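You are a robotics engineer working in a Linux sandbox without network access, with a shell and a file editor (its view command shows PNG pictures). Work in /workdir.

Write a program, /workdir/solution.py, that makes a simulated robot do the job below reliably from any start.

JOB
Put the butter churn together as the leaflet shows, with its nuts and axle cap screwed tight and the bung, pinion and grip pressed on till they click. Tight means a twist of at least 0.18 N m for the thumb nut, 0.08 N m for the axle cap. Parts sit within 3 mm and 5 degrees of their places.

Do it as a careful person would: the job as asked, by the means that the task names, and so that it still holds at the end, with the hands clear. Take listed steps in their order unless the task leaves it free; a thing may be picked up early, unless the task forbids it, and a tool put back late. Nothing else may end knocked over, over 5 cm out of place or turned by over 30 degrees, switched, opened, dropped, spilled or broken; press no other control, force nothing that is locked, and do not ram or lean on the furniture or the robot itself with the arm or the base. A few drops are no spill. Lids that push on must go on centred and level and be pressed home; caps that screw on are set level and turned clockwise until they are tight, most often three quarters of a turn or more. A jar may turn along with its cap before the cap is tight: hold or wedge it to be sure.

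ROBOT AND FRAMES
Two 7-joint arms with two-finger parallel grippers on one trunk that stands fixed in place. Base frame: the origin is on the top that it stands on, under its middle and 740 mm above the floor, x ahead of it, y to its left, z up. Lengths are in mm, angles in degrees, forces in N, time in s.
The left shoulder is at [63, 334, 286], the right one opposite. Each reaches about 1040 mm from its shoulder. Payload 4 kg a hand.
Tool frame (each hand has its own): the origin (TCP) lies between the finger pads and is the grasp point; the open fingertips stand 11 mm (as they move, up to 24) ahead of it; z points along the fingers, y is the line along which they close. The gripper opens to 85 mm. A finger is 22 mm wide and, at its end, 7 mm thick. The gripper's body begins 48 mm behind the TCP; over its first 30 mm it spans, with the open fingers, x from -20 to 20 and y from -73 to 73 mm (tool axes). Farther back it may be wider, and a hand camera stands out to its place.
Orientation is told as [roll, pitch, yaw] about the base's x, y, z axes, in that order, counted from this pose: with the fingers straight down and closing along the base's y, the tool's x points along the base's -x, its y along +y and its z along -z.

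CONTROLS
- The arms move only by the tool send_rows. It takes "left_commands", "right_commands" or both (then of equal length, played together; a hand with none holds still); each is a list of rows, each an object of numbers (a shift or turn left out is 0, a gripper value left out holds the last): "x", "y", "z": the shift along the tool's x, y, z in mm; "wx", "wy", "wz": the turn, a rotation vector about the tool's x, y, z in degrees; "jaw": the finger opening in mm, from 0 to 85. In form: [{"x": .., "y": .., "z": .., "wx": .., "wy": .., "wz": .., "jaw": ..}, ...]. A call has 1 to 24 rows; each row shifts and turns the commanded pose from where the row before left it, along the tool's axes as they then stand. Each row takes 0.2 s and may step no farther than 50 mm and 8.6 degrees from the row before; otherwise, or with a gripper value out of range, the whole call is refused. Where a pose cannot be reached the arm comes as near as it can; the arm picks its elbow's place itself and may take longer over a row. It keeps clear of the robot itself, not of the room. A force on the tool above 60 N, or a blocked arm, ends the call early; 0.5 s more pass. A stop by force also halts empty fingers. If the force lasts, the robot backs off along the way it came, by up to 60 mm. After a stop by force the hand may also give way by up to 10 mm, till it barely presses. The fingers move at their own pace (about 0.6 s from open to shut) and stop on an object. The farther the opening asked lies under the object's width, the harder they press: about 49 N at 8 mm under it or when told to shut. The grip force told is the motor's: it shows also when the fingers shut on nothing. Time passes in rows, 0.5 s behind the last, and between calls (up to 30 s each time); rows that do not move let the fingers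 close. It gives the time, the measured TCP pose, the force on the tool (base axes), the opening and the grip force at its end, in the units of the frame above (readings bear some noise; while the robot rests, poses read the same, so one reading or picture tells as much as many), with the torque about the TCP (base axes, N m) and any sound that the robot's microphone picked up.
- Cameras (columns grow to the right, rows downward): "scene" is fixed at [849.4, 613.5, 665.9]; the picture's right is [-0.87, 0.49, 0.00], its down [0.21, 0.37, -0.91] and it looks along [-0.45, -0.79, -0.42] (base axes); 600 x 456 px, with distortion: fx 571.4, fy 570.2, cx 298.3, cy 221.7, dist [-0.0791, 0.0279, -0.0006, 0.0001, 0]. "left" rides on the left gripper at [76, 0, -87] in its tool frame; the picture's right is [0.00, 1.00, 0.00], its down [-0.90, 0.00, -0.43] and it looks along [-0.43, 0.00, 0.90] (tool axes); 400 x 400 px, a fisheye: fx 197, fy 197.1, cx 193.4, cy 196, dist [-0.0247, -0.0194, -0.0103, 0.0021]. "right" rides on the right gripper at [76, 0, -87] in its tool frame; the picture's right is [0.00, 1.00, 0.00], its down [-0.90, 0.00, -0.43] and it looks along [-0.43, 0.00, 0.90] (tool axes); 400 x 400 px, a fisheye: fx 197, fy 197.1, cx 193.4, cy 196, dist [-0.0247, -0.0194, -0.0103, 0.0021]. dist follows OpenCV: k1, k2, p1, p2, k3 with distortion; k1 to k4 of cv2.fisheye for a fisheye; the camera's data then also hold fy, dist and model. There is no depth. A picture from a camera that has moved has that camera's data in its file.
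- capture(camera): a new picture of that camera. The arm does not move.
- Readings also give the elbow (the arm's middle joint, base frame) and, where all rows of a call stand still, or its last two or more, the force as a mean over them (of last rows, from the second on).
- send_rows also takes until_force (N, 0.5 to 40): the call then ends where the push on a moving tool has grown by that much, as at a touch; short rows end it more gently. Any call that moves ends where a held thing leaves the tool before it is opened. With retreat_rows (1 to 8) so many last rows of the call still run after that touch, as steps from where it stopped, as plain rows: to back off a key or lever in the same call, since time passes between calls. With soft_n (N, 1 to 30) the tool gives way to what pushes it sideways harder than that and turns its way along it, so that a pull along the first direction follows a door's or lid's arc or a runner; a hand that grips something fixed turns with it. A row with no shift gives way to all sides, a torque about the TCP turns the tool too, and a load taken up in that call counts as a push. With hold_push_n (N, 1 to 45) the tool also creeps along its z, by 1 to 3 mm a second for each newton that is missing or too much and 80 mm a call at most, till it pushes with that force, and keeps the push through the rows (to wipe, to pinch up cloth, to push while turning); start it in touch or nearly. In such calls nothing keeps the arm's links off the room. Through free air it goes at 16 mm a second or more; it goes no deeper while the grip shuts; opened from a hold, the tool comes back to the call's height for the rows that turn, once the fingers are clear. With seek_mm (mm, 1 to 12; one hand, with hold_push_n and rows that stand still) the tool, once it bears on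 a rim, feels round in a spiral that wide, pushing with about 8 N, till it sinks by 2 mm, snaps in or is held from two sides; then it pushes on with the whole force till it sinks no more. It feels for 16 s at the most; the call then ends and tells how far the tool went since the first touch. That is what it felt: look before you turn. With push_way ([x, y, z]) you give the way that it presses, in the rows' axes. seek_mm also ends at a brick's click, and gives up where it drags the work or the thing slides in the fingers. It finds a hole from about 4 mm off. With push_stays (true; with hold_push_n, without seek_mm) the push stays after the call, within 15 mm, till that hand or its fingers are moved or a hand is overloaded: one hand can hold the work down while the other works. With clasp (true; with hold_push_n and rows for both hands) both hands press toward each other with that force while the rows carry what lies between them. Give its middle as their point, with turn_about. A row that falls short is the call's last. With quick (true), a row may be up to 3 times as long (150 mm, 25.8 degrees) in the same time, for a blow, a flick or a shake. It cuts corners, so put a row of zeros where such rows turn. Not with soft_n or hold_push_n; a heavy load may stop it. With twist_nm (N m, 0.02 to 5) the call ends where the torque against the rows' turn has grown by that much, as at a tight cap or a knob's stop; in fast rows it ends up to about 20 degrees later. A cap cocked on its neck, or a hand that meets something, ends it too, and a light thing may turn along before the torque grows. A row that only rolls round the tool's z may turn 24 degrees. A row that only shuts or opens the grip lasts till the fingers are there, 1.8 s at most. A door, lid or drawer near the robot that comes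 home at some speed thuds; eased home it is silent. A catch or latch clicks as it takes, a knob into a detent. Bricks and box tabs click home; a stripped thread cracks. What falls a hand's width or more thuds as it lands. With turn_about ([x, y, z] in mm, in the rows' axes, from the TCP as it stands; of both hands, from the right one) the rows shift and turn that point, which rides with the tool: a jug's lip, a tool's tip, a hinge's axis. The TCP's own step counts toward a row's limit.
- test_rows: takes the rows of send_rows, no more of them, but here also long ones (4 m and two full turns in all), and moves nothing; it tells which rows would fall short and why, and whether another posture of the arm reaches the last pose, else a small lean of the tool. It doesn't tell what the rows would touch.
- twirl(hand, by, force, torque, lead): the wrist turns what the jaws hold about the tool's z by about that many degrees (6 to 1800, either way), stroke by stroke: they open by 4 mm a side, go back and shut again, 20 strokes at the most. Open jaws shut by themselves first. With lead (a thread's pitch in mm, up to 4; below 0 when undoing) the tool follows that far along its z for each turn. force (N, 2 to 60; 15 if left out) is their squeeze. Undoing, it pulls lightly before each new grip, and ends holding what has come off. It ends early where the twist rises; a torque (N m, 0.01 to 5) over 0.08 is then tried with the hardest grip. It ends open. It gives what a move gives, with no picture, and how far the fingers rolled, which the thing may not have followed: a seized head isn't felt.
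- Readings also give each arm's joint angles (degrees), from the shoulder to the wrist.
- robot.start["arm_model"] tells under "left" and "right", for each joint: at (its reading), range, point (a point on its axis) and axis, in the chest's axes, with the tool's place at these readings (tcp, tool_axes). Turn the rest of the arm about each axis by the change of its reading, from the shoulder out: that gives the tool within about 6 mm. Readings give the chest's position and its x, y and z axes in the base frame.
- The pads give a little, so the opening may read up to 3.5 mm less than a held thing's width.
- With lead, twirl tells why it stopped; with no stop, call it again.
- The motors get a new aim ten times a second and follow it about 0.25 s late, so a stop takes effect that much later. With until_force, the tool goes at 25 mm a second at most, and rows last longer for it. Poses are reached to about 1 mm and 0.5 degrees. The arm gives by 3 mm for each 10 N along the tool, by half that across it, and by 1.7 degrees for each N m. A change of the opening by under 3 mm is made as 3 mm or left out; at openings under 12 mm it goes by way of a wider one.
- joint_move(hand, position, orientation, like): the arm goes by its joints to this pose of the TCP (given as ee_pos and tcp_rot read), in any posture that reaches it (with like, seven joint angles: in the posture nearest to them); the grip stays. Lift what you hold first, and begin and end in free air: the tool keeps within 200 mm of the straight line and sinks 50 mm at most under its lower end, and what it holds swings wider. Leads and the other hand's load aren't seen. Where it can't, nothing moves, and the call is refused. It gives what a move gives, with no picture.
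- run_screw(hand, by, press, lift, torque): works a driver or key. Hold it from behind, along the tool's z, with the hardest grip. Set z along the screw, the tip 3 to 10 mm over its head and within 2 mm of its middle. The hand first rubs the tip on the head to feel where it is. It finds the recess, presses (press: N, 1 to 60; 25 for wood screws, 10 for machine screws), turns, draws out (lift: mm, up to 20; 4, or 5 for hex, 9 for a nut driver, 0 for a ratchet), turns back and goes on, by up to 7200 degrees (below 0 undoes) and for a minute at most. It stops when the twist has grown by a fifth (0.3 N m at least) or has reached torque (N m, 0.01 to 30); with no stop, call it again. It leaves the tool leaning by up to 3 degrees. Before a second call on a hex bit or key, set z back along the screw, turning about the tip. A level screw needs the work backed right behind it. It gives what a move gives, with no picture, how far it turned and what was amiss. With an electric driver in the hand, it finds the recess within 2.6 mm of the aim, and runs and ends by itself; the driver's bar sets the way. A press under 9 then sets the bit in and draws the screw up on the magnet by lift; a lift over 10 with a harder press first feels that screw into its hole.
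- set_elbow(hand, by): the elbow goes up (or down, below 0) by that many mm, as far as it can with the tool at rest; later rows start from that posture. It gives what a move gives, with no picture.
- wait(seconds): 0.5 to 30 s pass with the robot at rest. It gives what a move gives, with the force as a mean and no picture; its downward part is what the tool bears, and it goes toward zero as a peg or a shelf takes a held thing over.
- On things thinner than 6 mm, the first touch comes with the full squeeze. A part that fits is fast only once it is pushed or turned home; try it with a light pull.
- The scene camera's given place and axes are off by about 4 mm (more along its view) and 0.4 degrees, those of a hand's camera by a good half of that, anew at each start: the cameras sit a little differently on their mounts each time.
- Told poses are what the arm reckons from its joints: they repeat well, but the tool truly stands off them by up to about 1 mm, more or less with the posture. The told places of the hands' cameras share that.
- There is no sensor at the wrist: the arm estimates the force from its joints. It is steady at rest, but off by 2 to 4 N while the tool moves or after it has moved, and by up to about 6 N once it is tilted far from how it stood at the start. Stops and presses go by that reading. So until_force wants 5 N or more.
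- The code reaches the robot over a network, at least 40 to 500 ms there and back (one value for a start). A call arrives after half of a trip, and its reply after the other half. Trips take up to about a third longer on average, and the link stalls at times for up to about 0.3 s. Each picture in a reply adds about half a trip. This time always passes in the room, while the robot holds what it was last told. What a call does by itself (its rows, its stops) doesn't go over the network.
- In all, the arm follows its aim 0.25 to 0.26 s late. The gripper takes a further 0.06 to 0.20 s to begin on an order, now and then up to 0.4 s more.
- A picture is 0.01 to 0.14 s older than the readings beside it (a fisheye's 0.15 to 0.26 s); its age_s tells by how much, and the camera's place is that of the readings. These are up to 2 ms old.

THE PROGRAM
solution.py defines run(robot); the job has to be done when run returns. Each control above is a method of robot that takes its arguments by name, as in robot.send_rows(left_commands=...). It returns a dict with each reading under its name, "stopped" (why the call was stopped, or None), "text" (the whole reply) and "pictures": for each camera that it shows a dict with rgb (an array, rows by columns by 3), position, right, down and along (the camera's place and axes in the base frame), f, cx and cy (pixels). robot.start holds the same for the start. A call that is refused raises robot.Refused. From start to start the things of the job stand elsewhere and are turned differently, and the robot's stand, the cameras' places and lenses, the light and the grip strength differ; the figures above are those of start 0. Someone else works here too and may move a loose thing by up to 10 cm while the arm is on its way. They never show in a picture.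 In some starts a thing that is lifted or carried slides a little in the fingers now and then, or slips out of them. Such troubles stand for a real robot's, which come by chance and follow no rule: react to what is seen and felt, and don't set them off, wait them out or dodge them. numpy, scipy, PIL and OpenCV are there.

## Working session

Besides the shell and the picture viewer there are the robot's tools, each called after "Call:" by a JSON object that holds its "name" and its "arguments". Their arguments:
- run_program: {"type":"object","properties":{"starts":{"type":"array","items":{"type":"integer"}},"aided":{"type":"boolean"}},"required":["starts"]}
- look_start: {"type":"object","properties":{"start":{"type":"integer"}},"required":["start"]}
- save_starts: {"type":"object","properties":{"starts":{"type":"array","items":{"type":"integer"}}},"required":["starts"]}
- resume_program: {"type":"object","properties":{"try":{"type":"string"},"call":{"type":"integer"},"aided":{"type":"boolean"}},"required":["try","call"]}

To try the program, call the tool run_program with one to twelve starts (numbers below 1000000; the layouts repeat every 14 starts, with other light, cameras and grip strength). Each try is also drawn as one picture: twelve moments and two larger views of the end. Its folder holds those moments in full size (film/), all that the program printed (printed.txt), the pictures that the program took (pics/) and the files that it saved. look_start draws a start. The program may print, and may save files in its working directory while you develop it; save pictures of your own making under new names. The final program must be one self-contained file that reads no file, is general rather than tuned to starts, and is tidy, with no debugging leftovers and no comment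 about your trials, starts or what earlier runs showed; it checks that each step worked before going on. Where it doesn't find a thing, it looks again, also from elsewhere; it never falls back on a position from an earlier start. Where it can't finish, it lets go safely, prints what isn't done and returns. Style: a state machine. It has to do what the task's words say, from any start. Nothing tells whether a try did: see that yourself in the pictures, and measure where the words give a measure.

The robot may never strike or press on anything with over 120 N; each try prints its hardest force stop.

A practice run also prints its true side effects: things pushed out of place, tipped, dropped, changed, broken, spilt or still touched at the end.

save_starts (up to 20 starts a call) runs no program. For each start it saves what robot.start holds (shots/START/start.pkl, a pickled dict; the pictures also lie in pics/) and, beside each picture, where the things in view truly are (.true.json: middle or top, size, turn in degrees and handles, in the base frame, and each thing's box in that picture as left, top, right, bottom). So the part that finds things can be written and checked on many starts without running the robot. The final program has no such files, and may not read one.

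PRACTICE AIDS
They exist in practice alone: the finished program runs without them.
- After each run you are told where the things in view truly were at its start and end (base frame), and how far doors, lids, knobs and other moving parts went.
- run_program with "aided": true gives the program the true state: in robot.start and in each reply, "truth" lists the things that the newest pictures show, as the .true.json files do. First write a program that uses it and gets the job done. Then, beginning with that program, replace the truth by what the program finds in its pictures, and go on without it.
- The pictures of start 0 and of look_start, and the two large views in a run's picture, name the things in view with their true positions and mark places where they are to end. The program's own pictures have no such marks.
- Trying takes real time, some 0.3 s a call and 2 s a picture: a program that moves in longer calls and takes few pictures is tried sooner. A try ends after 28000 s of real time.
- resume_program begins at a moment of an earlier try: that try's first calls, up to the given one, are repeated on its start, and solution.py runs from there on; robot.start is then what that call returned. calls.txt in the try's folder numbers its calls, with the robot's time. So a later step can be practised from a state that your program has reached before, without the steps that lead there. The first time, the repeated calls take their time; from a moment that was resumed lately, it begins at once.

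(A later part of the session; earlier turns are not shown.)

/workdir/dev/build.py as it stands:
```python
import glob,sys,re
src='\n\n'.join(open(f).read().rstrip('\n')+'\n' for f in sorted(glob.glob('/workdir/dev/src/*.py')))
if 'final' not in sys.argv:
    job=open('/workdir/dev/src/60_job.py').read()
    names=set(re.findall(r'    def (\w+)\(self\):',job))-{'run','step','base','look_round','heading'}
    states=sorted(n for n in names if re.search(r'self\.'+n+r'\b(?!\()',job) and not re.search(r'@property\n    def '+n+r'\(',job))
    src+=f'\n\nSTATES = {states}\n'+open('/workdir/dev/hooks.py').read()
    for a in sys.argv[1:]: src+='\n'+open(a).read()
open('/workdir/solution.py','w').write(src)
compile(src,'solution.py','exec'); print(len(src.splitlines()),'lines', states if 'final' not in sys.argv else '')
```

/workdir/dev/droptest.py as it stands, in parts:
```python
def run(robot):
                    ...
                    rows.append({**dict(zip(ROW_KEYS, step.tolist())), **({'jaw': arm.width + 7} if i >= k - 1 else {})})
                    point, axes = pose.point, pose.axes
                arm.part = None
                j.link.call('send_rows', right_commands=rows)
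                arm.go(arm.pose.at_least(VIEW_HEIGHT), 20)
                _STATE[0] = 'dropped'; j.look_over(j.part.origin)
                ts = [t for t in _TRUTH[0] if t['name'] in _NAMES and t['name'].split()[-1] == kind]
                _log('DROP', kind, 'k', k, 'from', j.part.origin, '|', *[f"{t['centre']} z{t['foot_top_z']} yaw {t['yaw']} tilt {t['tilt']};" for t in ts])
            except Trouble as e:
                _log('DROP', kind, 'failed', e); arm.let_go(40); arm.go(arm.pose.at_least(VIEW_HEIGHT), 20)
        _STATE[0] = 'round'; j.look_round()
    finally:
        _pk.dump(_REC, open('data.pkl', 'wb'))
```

Call:
{"name": "run_program", "arguments": {"starts": [0,1,2,3,4,5,6,7,8,9,10,11], "aided": true}}

```text
start 0: the program crashed; ended at 65 s after 42 calls; force stops 0; side effects: churn knob is still touched; picture: runs/023_start0/film.png
truly, at the start (base frame, mm): churn base middle [220.0, -387.0, 96.0], turned 91.0 degrees; churn jar middle [113.0, -218.0, 48.0], turned 88.0 degrees; paddle dasher middle [140.0, -553.0, 85.0], turned 114.0 degrees; churn lid middle [174.0, -90.0, 13.0], turned 79.0 degrees; pillar middle [69.0, -693.0, 70.0], turned 69.0 degrees; pillar middle [88.0, -644.0, 70.0], turned 69.0 degrees; pillar middle [107.0, -596.0, 70.0], turned 69.0 degrees; gear bridge middle [316.0, -607.0, 10.0], turned 108.0 degrees; bearing bush middle [118.0, -684.0, 20.0], turned 69.0 degrees; gear wheel middle [295.0, -230.0, 12.0], turned 90.0 degrees; filler bung middle [137.0, -636.0, 20.0], turned 69.0 degrees; thumb nut middle [431.0, -421.0, 7.0], turned 75.0 degrees; thumb nut middle [379.0, -415.0, 7.0], turned 68.0 degrees; pinion middle [366.0, -334.0, 12.0], turned 91.0 degrees; axle cap middle [430.0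, -352.0, 10.0], turned 119.0 degrees; crank grip middle [323.0, -146.0, 20.0], turned 58.0 degrees
truly, at the end (base frame, mm): churn base middle [220.0, -387.0, 96.0], turned 91.0 degrees; churn jar middle [113.0, -218.0, 48.0], turned 88.0 degrees; paddle dasher middle [140.0, -553.0, 85.0], turned 114.0 degrees; churn lid middle [174.0, -90.0, 13.0], turned 79.0 degrees; pillar middle [69.0, -693.0, 70.0], turned 69.0 degrees; pillar middle [88.0, -644.0, 70.0], turned 69.0 degrees; pillar middle [107.0, -596.0, 70.0], turned 69.0 degrees; gear bridge middle [316.0, -607.0, 10.0], turned 108.0 degrees; bearing bush middle [118.0, -684.0, 20.0], turned 69.0 degrees; gear wheel middle [295.0, -230.0, 12.0], turned 90.0 degrees; filler bung middle [137.0, -636.0, 20.0], turned 69.0 degrees; thumb nut middle [431.0, -421.0, 7.0], turned 75.0 degrees; thumb nut middle [379.0, -415.0, 7.0], turned 68.0 degrees; pinion middle [366.0, -334.0, 12.0], turned 91.0 degrees; axle cap middle [430.0, -352.0, 10.0], turned 119.0 degrees; crank grip middle [322.0, -145.0, 46.0], turned 57.0 degrees
Traceback (most recent call last):
  File "solution.py", line 1462, in run
    goal = j.placing(j.entry(j.step.meets + 22)); hang = arm.point[2] - arm.part.origin[2]
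                     ~~~~~~~^^^^^^^^^^^^^^^^^^^
  File "solution.py", line 928, in entry
    return level(self.churn[onto].at(spot), z)
                 ~~~~~~~~~~^^^^^^
KeyError: 'wheel'

start 1: the program crashed; ended at 68 s after 41 calls; force stops 0; side effects: churn knob is still touched; picture: runs/023_start1/film.png
truly, at the start (base frame, mm): churn base middle [209.0, -387.0, 96.0], turned 93.0 degrees; churn jar middle [110.0, -191.0, 48.0], turned 95.0 degrees; paddle dasher middle [86.0, -553.0, 85.0], turned 121.0 degrees; churn lid middle [245.0, -103.0, 13.0], turned 88.0 degrees; pillar middle [33.0, -700.0, 70.0], turned 76.0 degrees; pillar middle [46.0, -650.0, 70.0], turned 76.0 degrees; pillar middle [59.0, -599.0, 70.0], turned 76.0 degrees; gear bridge middle [362.0, -648.0, 10.0], turned 96.0 degrees; bearing bush middle [80.0, -685.0, 20.0], turned 76.0 degrees; gear wheel middle [295.0, -230.0, 12.0], turned 90.0 degrees; filler bung middle [93.0, -635.0, 20.0], turned 76.0 degrees; thumb nut middle [336.0, -489.0, 7.0], turned 79.0 degrees; thumb nut middle [364.0, -332.0, 7.0], turned 104.0 degrees; pinion middle [418.0, -427.0, 12.0], turned 89.0 degrees; axle cap middle [412.0, -359.0, 10.0], turned 76.0 degrees; crank grip middle [395.0, -216.0, 20.0], turned 104.0 degrees
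truly, at the end (base frame, mm): churn base middle [209.0, -387.0, 96.0], turned 93.0 degrees; churn jar middle [110.0, -191.0, 48.0], turned 95.0 degrees; paddle dasher middle [86.0, -553.0, 85.0], turned 121.0 degrees; churn lid middle [245.0, -103.0, 13.0], turned 88.0 degrees; pillar middle [33.0, -700.0, 70.0], turned 76.0 degrees; pillar middle [46.0, -650.0, 70.0], turned 76.0 degrees; pillar middle [59.0, -599.0, 70.0], turned 76.0 degrees; gear bridge middle [362.0, -648.0, 10.0], turned 96.0 degrees; bearing bush middle [80.0, -685.0, 20.0], turned 76.0 degrees; gear wheel middle [295.0, -230.0, 12.0], turned 90.0 degrees; filler bung middle [93.0, -635.0, 20.0], turned 76.0 degrees; thumb nut middle [336.0, -489.0, 7.0], turned 79.0 degrees; thumb nut middle [364.0, -332.0, 7.0], turned 104.0 degrees; pinion middle [418.0, -427.0, 12.0], turned 89.0 degrees; axle cap middle [412.0, -359.0, 10.0], turned 76.0 degrees; crank grip middle [396.0, -216.0, 45.0], turned 104.0 degrees
Traceback (most recent call last):
  File "solution.py", line 1462, in run
    goal = j.placing(j.entry(j.step.meets + 22)); hang = arm.point[2] - arm.part.origin[2]
                     ~~~~~~~^^^^^^^^^^^^^^^^^^^
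  File "solution.py", line 928, in entry
    return level(self.churn[onto].at(spot), z)
                 ~~~~~~~~~~^^^^^^
KeyError: 'wheel'

start 2: the program crashed; ended at 70 s after 44 calls; force stops 0; side effects: churn knob is still touched; picture: runs/023_start2/film.png
truly, at the start (base frame, mm): churn base middle [210.0, -395.0, 96.0], turned 90.0 degrees; churn jar middle [93.0, -204.0, 48.0], turned 63.0 degrees; paddle dasher middle [132.0, -561.0, 85.0], turned 111.0 degrees; churn lid middle [246.0, -104.0, 13.0], turned 93.0 degrees; pillar middle [55.0, -698.0, 70.0], turned 66.0 degrees; pillar middle [76.0, -650.0, 70.0], turned 66.0 degrees; pillar middle [97.0, -603.0, 70.0], turned 66.0 degrees; gear bridge middle [295.0, -607.0, 10.0], turned 79.0 degrees; bearing bush middle [104.0, -691.0, 20.0], turned 66.0 degrees; gear wheel middle [246.0, -236.0, 12.0], turned 84.0 degrees; filler bung middle [125.0, -643.0, 20.0], turned 66.0 degrees; thumb nut middle [361.0, -487.0, 7.0], turned 80.0 degrees; thumb nut middle [381.0, -417.0, 7.0], turned 91.0 degrees; pinion middle [350.0, -361.0, 12.0], turned 111.0 degrees; axle cap middle [424.0, -318.0, 10.0], turned 129.0 degrees; crank grip middle [371.0, -218.0, 20.0], turned 77.0 degrees
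truly, at the end (base frame, mm): churn base middle [210.0, -395.0, 96.0], turned 90.0 degrees; churn jar middle [93.0, -204.0, 48.0], turned 63.0 degrees; paddle dasher middle [132.0, -561.0, 85.0], turned 111.0 degrees; churn lid middle [246.0, -104.0, 13.0], turned 93.0 degrees; pillar middle [55.0, -698.0, 70.0], turned 66.0 degrees; pillar middle [76.0, -650.0, 70.0], turned 66.0 degrees; pillar middle [97.0, -603.0, 70.0], turned 66.0 degrees; gear bridge middle [295.0, -607.0, 10.0], turned 79.0 degrees; bearing bush middle [104.0, -691.0, 20.0], turned 66.0 degrees; gear wheel middle [246.0, -236.0, 12.0], turned 84.0 degrees; filler bung middle [125.0, -643.0, 20.0], turned 66.0 degrees; thumb nut middle [361.0, -487.0, 7.0], turned 80.0 degrees; thumb nut middle [381.0, -417.0, 7.0], turned 91.0 degrees; pinion middle [350.0, -361.0, 12.0], turned 111.0 degrees; axle cap middle [424.0, -318.0, 10.0], turned 129.0 degrees; crank grip middle [370.0, -217.0, 45.0], turned 77.0 degrees
Traceback (most recent call last):
  File "solution.py", line 1462, in run
    goal = j.placing(j.entry(j.step.meets + 22)); hang = arm.point[2] - arm.part.origin[2]
                     ~~~~~~~^^^^^^^^^^^^^^^^^^^
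  File "solution.py", line 928, in entry
    return level(self.churn[onto].at(spot), z)
                 ~~~~~~~~~~^^^^^^
KeyError: 'wheel'

start 3: the program crashed; ended at 65 s after 42 calls; force stops 0; side effects: churn knob is still touched; picture: runs/023_start3/film.png
truly, at the start (base frame, mm): churn base middle [227.0, -389.0, 96.0], turned 85.0 degrees; churn jar middle [170.0, -225.0, 48.0], turned 86.0 degrees; paddle dasher middle [53.0, -500.0, 85.0], turned 134.0 degrees; churn lid middle [185.0, -96.0, 13.0], turned 70.0 degrees; pillar middle [36.0, -656.0, 70.0], turned 89.0 degrees; pillar middle [37.0, -604.0, 70.0], turned 89.0 degrees; pillar middle [37.0, -552.0, 70.0], turned 89.0 degrees; gear bridge middle [270.0, -645.0, 10.0], turned 124.0 degrees; bearing bush middle [79.0, -630.0, 20.0], turned 89.0 degrees; gear wheel middle [295.0, -230.0, 12.0], turned 90.0 degrees; filler bung middle [79.0, -578.0, 20.0], turned 89.0 degrees; thumb nut middle [418.0, -383.0, 7.0], turned 67.0 degrees; thumb nut middle [387.0, -501.0, 7.0], turned 120.0 degrees; pinion middle [346.0, -320.0, 12.0], turned 88.0 degrees; axle cap middle [391.0, -246.0, 10.0], turned 70.0 degrees; crank grip middle [328.0, -111.0, 20.0], turned 125.0 degrees
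truly, at the end (base frame, mm): churn base middle [227.0, -389.0, 96.0], turned 85.0 degrees; churn jar middle [170.0, -225.0, 48.0], turned 86.0 degrees; paddle dasher middle [53.0, -500.0, 85.0], turned 134.0 degrees; churn lid middle [185.0, -96.0, 13.0], turned 70.0 degrees; pillar middle [36.0, -656.0, 70.0], turned 89.0 degrees; pillar middle [37.0, -604.0, 70.0], turned 89.0 degrees; pillar middle [37.0, -552.0, 70.0], turned 89.0 degrees; gear bridge middle [270.0, -645.0, 10.0], turned 124.0 degrees; bearing bush middle [79.0, -630.0, 20.0], turned 89.0 degrees; gear wheel middle [295.0, -230.0, 12.0], turned 90.0 degrees; filler bung middle [79.0, -578.0, 20.0], turned 89.0 degrees; thumb nut middle [418.0, -383.0, 7.0], turned 67.0 degrees; thumb nut middle [387.0, -501.0, 7.0], turned 120.0 degrees; pinion middle [346.0, -320.0, 12.0], turned 88.0 degrees; axle cap middle [391.0, -246.0, 10.0], turned 70.0 degrees; crank grip middle [329.0, -112.0, 45.0], turned 125.0 degrees
Traceback (most recent call last):
  File "solution.py", line 1462, in run
    goal = j.placing(j.entry(j.step.meets + 22)); hang = arm.point[2] - arm.part.origin[2]
                     ~~~~~~~^^^^^^^^^^^^^^^^^^^
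  File "solution.py", line 928, in entry
    return level(self.churn[onto].at(spot), z)
                 ~~~~~~~~~~^^^^^^
KeyError: 'wheel'

start 4: the program crashed; ended at 80 s after 42 calls; force stops 0; side effects: churn knob is still touched; picture: runs/023_start4/film.png
truly, at the start (base frame, mm): churn base middle [209.0, -391.0, 96.0], turned 91.0 degrees; churn jar middle [119.0, -204.0, 48.0], turned 84.0 degrees; paddle dasher middle [54.0, -551.0, 85.0], turned 159.0 degrees; churn lid middle [283.0, -103.0, 13.0], turned 73.0 degrees; pillar middle [103.0, -700.0, 70.0], turned 114.0 degrees; pillar middle [82.0, -652.0, 70.0], turned 114.0 degrees; pillar middle [61.0, -604.0, 70.0], turned 114.0 degrees; gear bridge middle [365.0, -643.0, 10.0], turned 97.0 degrees; bearing bush middle [131.0, -659.0, 20.0], turned 114.0 degrees; gear wheel middle [258.0, -236.0, 12.0], turned 92.0 degrees; filler bung middle [110.0, -611.0, 20.0], turned 114.0 degrees; thumb nut middle [322.0, -515.0, 7.0], turned 103.0 degrees; thumb nut middle [374.0, -432.0, 7.0], turned 67.0 degrees; pinion middle [382.0, -364.0, 12.0], turned 108.0 degrees; axle cap middle [400.0, -239.0, 10.0], turned 101.0 degrees; crank grip middle [391.0, -143.0, 20.0], turned 89.0 degrees
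truly, at the end (base frame, mm): churn base middle [209.0, -391.0, 96.0], turned 91.0 degrees; churn jar middle [119.0, -204.0, 48.0], turned 84.0 degrees; paddle dasher middle [54.0, -551.0, 85.0], turned 159.0 degrees; churn lid middle [283.0, -103.0, 13.0], turned 73.0 degrees; pillar middle [103.0, -700.0, 70.0], turned 114.0 degrees; pillar middle [82.0, -652.0, 70.0], turned 114.0 degrees; pillar middle [61.0, -604.0, 70.0], turned 114.0 degrees; gear bridge middle [365.0, -643.0, 10.0], turned 97.0 degrees; bearing bush middle [131.0, -659.0, 20.0], turned 114.0 degrees; gear wheel middle [258.0, -236.0, 12.0], turned 92.0 degrees; filler bung middle [110.0, -611.0, 20.0], turned 114.0 degrees; thumb nut middle [322.0, -515.0, 7.0], turned 103.0 degrees; thumb nut middle [374.0, -432.0, 7.0], turned 67.0 degrees; pinion middle [382.0, -364.0, 12.0], turned 108.0 degrees; axle cap middle [400.0, -239.0, 10.0], turned 101.0 degrees; crank grip middle [391.0, -143.0, 45.0], turned 89.0 degrees
Traceback (most recent call last):
  File "solution.py", line 1462, in run
    goal = j.placing(j.entry(j.step.meets + 22)); hang = arm.point[2] - arm.part.origin[2]
                     ~~~~~~~^^^^^^^^^^^^^^^^^^^
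  File "solution.py", line 928, in entry
    return level(self.churn[onto].at(spot), z)
                 ~~~~~~~~~~^^^^^^
KeyError: 'wheel'

start 5: the program crashed; ended at 63 s after 41 calls; force stops 0; side effects: churn knob is still touched; picture: runs/023_start5/film.png
truly, at the start (base frame, mm): churn base middle [210.0, -395.0, 96.0], turned 90.0 degrees; churn jar middle [81.0, -206.0, 48.0], turned 87.0 degrees; paddle dasher middle [109.0, -558.0, 85.0], turned 122.0 degrees; churn lid middle [215.0, -98.0, 13.0], turned 100.0 degrees; pillar middle [61.0, -707.0, 70.0], turned 77.0 degrees; pillar middle [72.0, -656.0, 70.0], turned 77.0 degrees; pillar middle [84.0, -605.0, 70.0], turned 77.0 degrees; gear bridge middle [262.0, -644.0, 10.0], turned 95.0 degrees; bearing bush middle [108.0, -690.0, 20.0], turned 77.0 degrees; gear wheel middle [288.0, -233.0, 12.0], turned 93.0 degrees; filler bung middle [119.0, -640.0, 20.0], turned 77.0 degrees; thumb nut middle [322.0, -525.0, 7.0], turned 87.0 degrees; thumb nut middle [326.0, -356.0, 7.0], turned 64.0 degrees; pinion middle [427.0, -414.0, 12.0], turned 83.0 degrees; axle cap middle [417.0, -327.0, 10.0], turned 103.0 degrees; crank grip middle [369.0, -252.0, 20.0], turned 78.0 degrees
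truly, at the end (base frame, mm): churn base middle [210.0, -395.0, 96.0], turned 90.0 degrees; churn jar middle [81.0, -206.0, 48.0], turned 87.0 degrees; paddle dasher middle [109.0, -558.0, 85.0], turned 122.0 degrees; churn lid middle [215.0, -98.0, 13.0], turned 100.0 degrees; pillar middle [61.0, -707.0, 70.0], turned 77.0 degrees; pillar middle [72.0, -656.0, 70.0], turned 77.0 degrees; pillar middle [84.0, -605.0, 70.0], turned 77.0 degrees; gear bridge middle [262.0, -644.0, 10.0], turned 95.0 degrees; gear wheel middle [288.0, -233.0, 12.0], turned 93.0 degrees; filler bung middle [119.0, -640.0, 20.0], turned 77.0 degrees; thumb nut middle [322.0, -525.0, 7.0], turned 87.0 degrees; thumb nut middle [326.0, -356.0, 7.0], turned 64.0 degrees; pinion middle [427.0, -414.0, 12.0], turned 83.0 degrees; axle cap middle [417.0, -327.0, 10.0], turned 103.0 degrees; crank grip middle [369.0, -252.0, 45.0], turned 78.0 degrees; loop handle middle [350.0, 4.0, 82.0], turned 90.0 degrees
Traceback (most recent call last):
  File "solution.py", line 1462, in run
    goal = j.placing(j.entry(j.step.meets + 22)); hang = arm.point[2] - arm.part.origin[2]
                     ~~~~~~~^^^^^^^^^^^^^^^^^^^
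  File "solution.py", line 928, in entry
    return level(self.churn[onto].at(spot), z)
                 ~~~~~~~~~~^^^^^^
KeyError: 'wheel'

start 6: the program crashed; ended at 77 s after 43 calls; force stops 0; side effects: churn knob is still touched; picture: runs/023_start6/film.png
truly, at the start (base frame, mm): churn base middle [203.0, -387.0, 96.0], turned 94.0 degrees; churn jar middle [80.0, -207.0, 48.0], turned 91.0 degrees; paddle dasher middle [112.0, -563.0, 85.0], turned 136.0 degrees; churn lid middle [175.0, -83.0, 13.0], turned 82.0 degrees; pillar middle [99.0, -719.0, 70.0], turned 91.0 degrees; pillar middle [99.0, -667.0, 70.0], turned 91.0 degrees; pillar middle [98.0, -615.0, 70.0], turned 91.0 degrees; gear bridge middle [287.0, -650.0, 10.0], turned 66.0 degrees; bearing bush middle [141.0, -692.0, 20.0], turned 91.0 degrees; gear wheel middle [295.0, -230.0, 12.0], turned 90.0 degrees; filler bung middle [140.0, -640.0, 20.0], turned 91.0 degrees; thumb nut middle [407.0, -475.0, 7.0], turned 120.0 degrees; thumb nut middle [237.0, -512.0, 7.0], turned 98.0 degrees; pinion middle [369.0, -356.0, 12.0], turned 86.0 degrees; axle cap middle [432.0, -306.0, 10.0], turned 87.0 degrees; crank grip middle [435.0, -234.0, 20.0], turned 100.0 degrees
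truly, at the end (base frame, mm): churn base middle [203.0, -387.0, 96.0], turned 94.0 degrees; churn jar middle [80.0, -207.0, 48.0], turned 91.0 degrees; paddle dasher middle [112.0, -563.0, 85.0], turned 136.0 degrees; churn lid middle [175.0, -83.0, 13.0], turned 82.0 degrees; pillar middle [99.0, -719.0, 70.0], turned 91.0 degrees; pillar middle [99.0, -667.0, 70.0], turned 91.0 degrees; pillar middle [98.0, -615.0, 70.0], turned 91.0 degrees; gear bridge middle [287.0, -650.0, 10.0], turned 66.0 degrees; bearing bush middle [141.0, -692.0, 20.0], turned 91.0 degrees; gear wheel middle [295.0, -230.0, 12.0], turned 90.0 degrees; filler bung middle [140.0, -640.0, 20.0], turned 91.0 degrees; thumb nut middle [407.0, -475.0, 7.0], turned 120.0 degrees; thumb nut middle [237.0, -512.0, 7.0], turned 98.0 degrees; pinion middle [369.0, -356.0, 12.0], turned 86.0 degrees; axle cap middle [432.0, -306.0, 10.0], turned 87.0 degrees; crank grip middle [436.0, -234.0, 45.0], turned 100.0 degrees
Traceback (most recent call last):
  File "solution.py", line 1462, in run
    goal = j.placing(j.entry(j.step.meets + 22)); hang = arm.point[2] - arm.part.origin[2]
                     ~~~~~~~^^^^^^^^^^^^^^^^^^^
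  File "solution.py", line 928, in entry
    return level(self.churn[onto].at(spot), z)
                 ~~~~~~~~~~^^^^^^
KeyError: 'wheel'

start 7: the program crashed; ended at 61 s after 41 calls; force stops 0; side effects: churn knob is still touched; picture: runs/023_start7/film.png
truly, at the start (base frame, mm): churn base middle [212.0, -386.0, 96.0], turned 95.0 degrees; churn jar middle [92.0, -205.0, 48.0], turned 95.0 degrees; paddle dasher middle [49.0, -545.0, 85.0], turned 162.0 degrees; churn lid middle [200.0, -78.0, 13.0], turned 91.0 degrees; pillar middle [107.0, -691.0, 70.0], turned 117.0 degrees; pillar middle [84.0, -645.0, 70.0], turned 117.0 degrees; pillar middle [60.0, -599.0, 70.0], turned 117.0 degrees; gear bridge middle [356.0, -642.0, 10.0], turned 89.0 degrees; bearing bush middle [133.0, -649.0, 20.0], turned 117.0 degrees; gear wheel middle [295.0, -230.0, 12.0], turned 90.0 degrees; filler bung middle [109.0, -602.0, 20.0], turned 117.0 degrees; thumb nut middle [326.0, -528.0, 7.0], turned 80.0 degrees; thumb nut middle [392.0, -493.0, 7.0], turned 99.0 degrees; pinion middle [391.0, -365.0, 12.0], turned 104.0 degrees; axle cap middle [404.0, -239.0, 10.0], turned 88.0 degrees; crank grip middle [375.0, -183.0, 20.0], turned 93.0 degrees
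truly, at the end (base frame, mm): churn base middle [212.0, -386.0, 96.0], turned 95.0 degrees; churn jar middle [92.0, -205.0, 48.0], turned 95.0 degrees; paddle dasher middle [49.0, -545.0, 85.0], turned 162.0 degrees; churn lid middle [200.0, -78.0, 13.0], turned 91.0 degrees; pillar middle [107.0, -691.0, 70.0], turned 117.0 degrees; pillar middle [84.0, -645.0, 70.0], turned 117.0 degrees; pillar middle [60.0, -599.0, 70.0], turned 117.0 degrees; gear bridge middle [356.0, -642.0, 10.0], turned 89.0 degrees; bearing bush middle [133.0, -649.0, 20.0], turned 117.0 degrees; gear wheel middle [295.0, -230.0, 12.0], turned 90.0 degrees; filler bung middle [109.0, -602.0, 20.0], turned 117.0 degrees; thumb nut middle [326.0, -528.0, 7.0], turned 80.0 degrees; thumb nut middle [392.0, -493.0, 7.0], turned 99.0 degrees; pinion middle [391.0, -365.0, 12.0], turned 104.0 degrees; axle cap middle [404.0, -239.0, 10.0], turned 88.0 degrees; crank grip middle [375.0, -183.0, 46.0], turned 93.0 degrees
Traceback (most recent call last):
  File "solution.py", line 1462, in run
    goal = j.placing(j.entry(j.step.meets + 22)); hang = arm.point[2] - arm.part.origin[2]
                     ~~~~~~~^^^^^^^^^^^^^^^^^^^
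  File "solution.py", line 928, in entry
    return level(self.churn[onto].at(spot), z)
                 ~~~~~~~~~~^^^^^^
KeyError: 'wheel'

start 8: the program crashed; ended at 75 s after 44 calls; force stops 0; side effects: churn knob is still touched; picture: runs/023_start8/film.png
truly, at the start (base frame, mm): churn base middle [210.0, -345.0, 96.0], turned 90.0 degrees; churn jar middle [83.0, -178.0, 48.0], turned 67.0 degrees; paddle dasher middle [142.0, -494.0, 85.0], turned 142.0 degrees; churn lid middle [153.0, -41.0, 13.0], turned 98.0 degrees; pillar middle [145.0, -650.0, 70.0], turned 97.0 degrees; pillar middle [139.0, -599.0, 70.0], turned 97.0 degrees; pillar middle [133.0, -547.0, 70.0], turned 97.0 degrees; gear bridge middle [298.0, -611.0, 10.0], turned 82.0 degrees; bearing bush middle [184.0, -620.0, 20.0], turned 97.0 degrees; gear wheel middle [275.0, -187.0, 12.0], turned 93.0 degrees; filler bung middle [178.0, -568.0, 20.0], turned 97.0 degrees; thumb nut middle [323.0, -477.0, 7.0], turned 95.0 degrees; thumb nut middle [336.0, -287.0, 7.0], turned 58.0 degrees; pinion middle [400.0, -279.0, 12.0], turned 111.0 degrees; axle cap middle [378.0, -225.0, 10.0], turned 85.0 degrees; crank grip middle [307.0, -68.0, 20.0], turned 56.0 degrees
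truly, at the end (base frame, mm): churn base middle [210.0, -345.0, 96.0], turned 90.0 degrees; churn jar middle [83.0, -178.0, 48.0], turned 67.0 degrees; paddle dasher middle [142.0, -494.0, 85.0], turned 142.0 degrees; churn lid middle [153.0, -41.0, 13.0], turned 98.0 degrees; pillar middle [145.0, -650.0, 70.0], turned 97.0 degrees; pillar middle [139.0, -599.0, 70.0], turned 97.0 degrees; pillar middle [133.0, -547.0, 70.0], turned 97.0 degrees; gear bridge middle [298.0, -611.0, 10.0], turned 82.0 degrees; bearing bush middle [184.0, -620.0, 20.0], turned 97.0 degrees; gear wheel middle [275.0, -187.0, 12.0], turned 93.0 degrees; filler bung middle [178.0, -568.0, 20.0], turned 97.0 degrees; thumb nut middle [323.0, -477.0, 7.0], turned 95.0 degrees; thumb nut middle [336.0, -287.0, 7.0], turned 58.0 degrees; pinion middle [400.0, -279.0, 12.0], turned 111.0 degrees; axle cap middle [378.0, -225.0, 10.0], turned 85.0 degrees; crank grip middle [307.0, -68.0, 45.0], turned 56.0 degrees
Traceback (most recent call last):
  File "solution.py", line 1462, in run
    goal = j.placing(j.entry(j.step.meets + 22)); hang = arm.point[2] - arm.part.origin[2]
                     ~~~~~~~^^^^^^^^^^^^^^^^^^^
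  File "solution.py", line 928, in entry
    return level(self.churn[onto].at(spot), z)
                 ~~~~~~~~~~^^^^^^
KeyError: 'wheel'

start 9: the program crashed; ended at 68 s after 42 calls; force stops 0; side effects: churn knob is still touched; picture: runs/023_start9/film.png
truly, at the start (base frame, mm): churn base middle [210.0, -395.0, 96.0], turned 90.0 degrees; churn jar middle [83.0, -196.0, 48.0], turned 72.0 degrees; paddle dasher middle [102.0, -560.0, 85.0], turned 124.0 degrees; churn lid middle [261.0, -102.0, 13.0], turned 108.0 degrees; pillar middle [59.0, -711.0, 70.0], turned 79.0 degrees; pillar middle [69.0, -659.0, 70.0], turned 79.0 degrees; pillar middle [78.0, -608.0, 70.0], turned 79.0 degrees; gear bridge middle [303.0, -646.0, 10.0], turned 89.0 degrees; bearing bush middle [105.0, -693.0, 20.0], turned 79.0 degrees; gear wheel middle [300.0, -240.0, 12.0], turned 89.0 degrees; filler bung middle [115.0, -642.0, 20.0], turned 79.0 degrees; thumb nut middle [239.0, -524.0, 7.0], turned 125.0 degrees; thumb nut middle [350.0, -413.0, 7.0], turned 57.0 degrees; pinion middle [332.0, -330.0, 12.0], turned 90.0 degrees; axle cap middle [386.0, -268.0, 10.0], turned 125.0 degrees; crank grip middle [382.0, -177.0, 20.0], turned 86.0 degrees
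truly, at the end (base frame, mm): churn base middle [210.0, -395.0, 96.0], turned 90.0 degrees; churn jar middle [83.0, -196.0, 48.0], turned 72.0 degrees; paddle dasher middle [102.0, -560.0, 85.0], turned 124.0 degrees; churn lid middle [261.0, -102.0, 13.0], turned 108.0 degrees; pillar middle [59.0, -711.0, 70.0], turned 79.0 degrees; pillar middle [69.0, -659.0, 70.0], turned 79.0 degrees; pillar middle [78.0, -608.0, 70.0], turned 79.0 degrees; gear bridge middle [303.0, -646.0, 10.0], turned 89.0 degrees; bearing bush middle [105.0, -693.0, 20.0], turned 79.0 degrees; gear wheel middle [300.0, -240.0, 12.0], turned 89.0 degrees; filler bung middle [115.0, -642.0, 20.0], turned 79.0 degrees; thumb nut middle [239.0, -524.0, 7.0], turned 125.0 degrees; thumb nut middle [350.0, -413.0, 7.0], turned 57.0 degrees; pinion middle [332.0, -330.0, 12.0], turned 90.0 degrees; axle cap middle [386.0, -268.0, 10.0], turned 125.0 degrees; crank grip middle [382.0, -176.0, 45.0], turned 86.0 degrees
Traceback (most recent call last):
  File "solution.py", line 1462, in run
    goal = j.placing(j.entry(j.step.meets + 22)); hang = arm.point[2] - arm.part.origin[2]
                     ~~~~~~~^^^^^^^^^^^^^^^^^^^
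  File "solution.py", line 928, in entry
    return level(self.churn[onto].at(spot), z)
                 ~~~~~~~~~~^^^^^^
KeyError: 'wheel'

start 10: the program crashed; ended at 63 s after 42 calls; force stops 0; side effects: churn knob is still touched; picture: runs/023_start10/film.png
truly, at the start (base frame, mm): churn base middle [231.0, -388.0, 96.0], turned 95.0 degrees; churn jar middle [76.0, -202.0, 48.0], turned 72.0 degrees; paddle dasher middle [69.0, -536.0, 85.0], turned 153.0 degrees; churn lid middle [313.0, -96.0, 13.0], turned 85.0 degrees; pillar middle [103.0, -689.0, 70.0], turned 108.0 degrees; pillar middle [87.0, -639.0, 70.0], turned 108.0 degrees; pillar middle [71.0, -590.0, 70.0], turned 108.0 degrees; gear bridge middle [273.0, -640.0, 10.0], turned 84.0 degrees; bearing bush middle [135.0, -651.0, 20.0], turned 108.0 degrees; gear wheel middle [295.0, -230.0, 12.0], turned 90.0 degrees; filler bung middle [119.0, -601.0, 20.0], turned 108.0 degrees; thumb nut middle [422.0, -443.0, 7.0], turned 120.0 degrees; thumb nut middle [358.0, -489.0, 7.0], turned 91.0 degrees; pinion middle [378.0, -361.0, 12.0], turned 65.0 degrees; axle cap middle [402.0, -284.0, 10.0], turned 113.0 degrees; crank grip middle [383.0, -233.0, 20.0], turned 74.0 degrees
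truly, at the end (base frame, mm): churn base middle [231.0, -388.0, 96.0], turned 95.0 degrees; churn jar middle [76.0, -202.0, 48.0], turned 72.0 degrees; paddle dasher middle [69.0, -536.0, 85.0], turned 153.0 degrees; churn lid middle [313.0, -96.0, 13.0], turned 85.0 degrees; pillar middle [103.0, -689.0, 70.0], turned 108.0 degrees; pillar middle [87.0, -639.0, 70.0], turned 108.0 degrees; pillar middle [71.0, -590.0, 70.0], turned 108.0 degrees; gear bridge middle [273.0, -640.0, 10.0], turned 84.0 degrees; bearing bush middle [135.0, -651.0, 20.0], turned 108.0 degrees; gear wheel middle [295.0, -230.0, 12.0], turned 90.0 degrees; filler bung middle [119.0, -601.0, 20.0], turned 108.0 degrees; thumb nut middle [422.0, -443.0, 7.0], turned 120.0 degrees; thumb nut middle [358.0, -489.0, 7.0], turned 91.0 degrees; pinion middle [378.0, -361.0, 12.0], turned 65.0 degrees; axle cap middle [402.0, -284.0, 10.0], turned 113.0 degrees; crank grip middle [383.0, -233.0, 45.0], turned 74.0 degrees
Traceback (most recent call last):
  File "solution.py", line 1462, in run
    goal = j.placing(j.entry(j.step.meets + 22)); hang = arm.point[2] - arm.part.origin[2]
                     ~~~~~~~^^^^^^^^^^^^^^^^^^^
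  File "solution.py", line 928, in entry
    return level(self.churn[onto].at(spot), z)
                 ~~~~~~~~~~^^^^^^
KeyError: 'wheel'

start 11: the program crashed; ended at 72 s after 42 calls; force stops 0; side effects: churn knob is still touched; picture: runs/023_start11/film.png
truly, at the start (base frame, mm): churn base middle [225.0, -387.0, 96.0], turned 85.0 degrees; churn jar middle [103.0, -190.0, 48.0], turned 70.0 degrees; paddle dasher middle [74.0, -538.0, 85.0], turned 143.0 degrees; churn lid middle [240.0, -95.0, 13.0], turned 92.0 degrees; pillar middle [82.0, -694.0, 70.0], turned 98.0 degrees; pillar middle [74.0, -643.0, 70.0], turned 98.0 degrees; pillar middle [67.0, -591.0, 70.0], turned 98.0 degrees; gear bridge middle [315.0, -633.0, 10.0], turned 114.0 degrees; bearing bush middle [120.0, -663.0, 20.0], turned 98.0 degrees; gear wheel middle [295.0, -230.0, 12.0], turned 90.0 degrees; filler bung middle [112.0, -611.0, 20.0], turned 98.0 degrees; thumb nut middle [420.0, -439.0, 7.0], turned 74.0 degrees; thumb nut middle [358.0, -424.0, 7.0], turned 100.0 degrees; pinion middle [371.0, -333.0, 12.0], turned 116.0 degrees; axle cap middle [385.0, -266.0, 10.0], turned 70.0 degrees; crank grip middle [405.0, -207.0, 20.0], turned 112.0 degrees
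truly, at the end (base frame, mm): churn base middle [225.0, -387.0, 96.0], turned 85.0 degrees; churn jar middle [103.0, -190.0, 48.0], turned 70.0 degrees; paddle dasher middle [74.0, -538.0, 85.0], turned 143.0 degrees; churn lid middle [240.0, -95.0, 13.0], turned 92.0 degrees; pillar middle [82.0, -694.0, 70.0], turned 98.0 degrees; pillar middle [74.0, -643.0, 70.0], turned 98.0 degrees; pillar middle [67.0, -591.0, 70.0], turned 98.0 degrees; gear bridge middle [315.0, -633.0, 10.0], turned 114.0 degrees; bearing bush middle [120.0, -663.0, 20.0], turned 98.0 degrees; gear wheel middle [295.0, -230.0, 12.0], turned 90.0 degrees; filler bung middle [112.0, -611.0, 20.0], turned 98.0 degrees; thumb nut middle [420.0, -439.0, 7.0], turned 74.0 degrees; thumb nut middle [358.0, -424.0, 7.0], turned 100.0 degrees; pinion middle [371.0, -333.0, 12.0], turned 116.0 degrees; axle cap middle [385.0, -266.0, 10.0], turned 70.0 degrees; crank grip middle [405.0, -207.0, 44.0], turned 112.0 degrees
Traceback (most recent call last):
  File "solution.py", line 1462, in run
    goal = j.placing(j.entry(j.step.meets + 22)); hang = arm.point[2] - arm.part.origin[2]
                     ~~~~~~~^^^^^^^^^^^^^^^^^^^
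  File "solution.py", line 928, in entry
    return level(self.churn[onto].at(spot), z)
                 ~~~~~~~~~~^^^^^^
KeyError: 'wheel'
```

```bash
cd /workdir && sed -i 's/j.placing(j.entry(j.step.meets + 22))/j.placing(level(j.base.origin, 200))/' dev/droptest.py && sed -i 's/except Trouble as e:/except Exception as e:/' dev/droptest.py && python3 dev/build.py dev/droptest.py >/dev/null
```

```text
(no output)
```

Call:
{"name": "run_program", "arguments": {"starts": [0], "aided": true}}

```text
start 0: the program ran to its end; ended at 457 s after 326 calls; force stops 0; side effects: none; picture: runs/024_start0/film.png
truly, at the start (base frame, mm): churn base middle [220.0, -387.0, 96.0], turned 91.0 degrees; churn jar middle [113.0, -218.0, 48.0], turned 88.0 degrees; paddle dasher middle [140.0, -553.0, 85.0], turned 114.0 degrees; churn lid middle [174.0, -90.0, 13.0], turned 79.0 degrees; pillar middle [69.0, -693.0, 70.0], turned 69.0 degrees; pillar middle [88.0, -644.0, 70.0], turned 69.0 degrees; pillar middle [107.0, -596.0, 70.0], turned 69.0 degrees; gear bridge middle [316.0, -607.0, 10.0], turned 108.0 degrees; bearing bush middle [118.0, -684.0, 20.0], turned 69.0 degrees; gear wheel middle [295.0, -230.0, 12.0], turned 90.0 degrees; filler bung middle [137.0, -636.0, 20.0], turned 69.0 degrees; thumb nut middle [431.0, -421.0, 7.0], turned 75.0 degrees; thumb nut middle [379.0, -415.0, 7.0], turned 68.0 degrees; pinion middle [366.0, -334.0, 12.0], turned 91.0 degrees; axle cap middle [430.0, -352.0, 10.0], turned 119.0 degrees; crank grip middle [323.0, -146.0, 20.0], turned 58.0 degrees
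truly, at the end (base frame, mm): churn base middle [220.0, -387.0, 96.0], turned 91.0 degrees; churn jar middle [113.0, -218.0, 48.0], turned 88.0 degrees; paddle dasher middle [140.0, -552.0, 85.0], turned 115.0 degrees; churn lid middle [174.0, -90.0, 13.0], turned 79.0 degrees; pillar middle [69.0, -692.0, 70.0], turned 54.0 degrees; pillar middle [88.0, -643.0, 70.0], turned 39.0 degrees; pillar middle [107.0, -595.0, 70.0], turned 81.0 degrees; gear bridge middle [316.0, -607.0, 10.0], turned 108.0 degrees; bearing bush middle [117.0, -683.0, 20.0], turned 83.0 degrees; gear wheel middle [295.0, -230.0, 12.0], turned 90.0 degrees; filler bung middle [136.0, -634.0, 20.0], turned 69.0 degrees; thumb nut middle [431.0, -419.0, 7.0], turned 72.0 degrees; thumb nut middle [207.0, -581.0, 7.0], turned 46.0 degrees; pinion middle [321.0, -345.0, 12.0], turned 97.0 degrees; axle cap middle [414.0, -356.0, 12.0], turned 111.0 degrees; crank grip middle [383.0, -46.0, 9.0], turned -24.0 degrees
```

```bash
cd /workdir; grep DROP runs/024_start0/log.txt | sed 's/  */ /g; s/\.0\b//g' | cut -c1-230
```

```text
DROP grip k 4 from [ 322. -146.1 25. ] | [383, -46, 9] z[-7, 26] yaw -24 tilt 84;
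DROP cap k 6 from [ 428.9 -351.9 25.6] | [414, -356, 12] z[-2, 26] yaw 111 tilt 90;
DROP nut k 7 from [ 378.8 -414.9 25.5] | [431, -421, 7] z[0, 14] yaw 75 tilt 0; [207, -581, 7] z[0, 14] yaw 46 tilt 0;
DROP nut k 3 from [ 431.3 -420.8 24.9] | [431, -419, 7] z[0, 14] yaw 72 tilt 0; [207, -581, 7] z[0, 14] yaw 46 tilt 0;
DROP pinion k 6 from [ 364.8 -334.1 25.8] | [321, -345, 12] z[0, 23] yaw 97 tilt 180;
DROP bush k 2 from [ 117.6 -684.1 37.2] | [117, -685, 20] z[11, 29] yaw 81 tilt 0;
DROP bung k 1 from [ 136.5 -635.3 35.5] | [137, -634, 20] z[11, 28] yaw 69 tilt 0;
DROP dasher k 1 from [ 139.1 -551.8 35.1] | [140, -552, 85] z[10, 159] yaw 115 tilt 0;
DROP pillar k 2 from [ 69.3 -691.5 55.4] | [69, -692, 70] z[10, 130] yaw 54 tilt 0; [88, -644, 70] z[10, 130] yaw 69 tilt 0; [107, -596, 70] z[10, 130] yaw 69 tilt 0;
DROP pillar k 1 from [ 106.5 -595.5 54.2] | [69, -692, 70] z[10, 130] yaw 54 tilt 0; [88, -644, 70] z[10, 130] yaw 69 tilt 0; [107, -595, 70] z[10, 130] yaw 81 tilt 0;
DROP pillar k 2 from [ 87.7 -643.4 54.7] | [69, -692, 70] z[10, 130] yaw 54 tilt 0; [88, -643, 70] z[10, 130] yaw 39 tilt 0; [107, -595, 70] z[10, 130] yaw 81 tilt 0;
```

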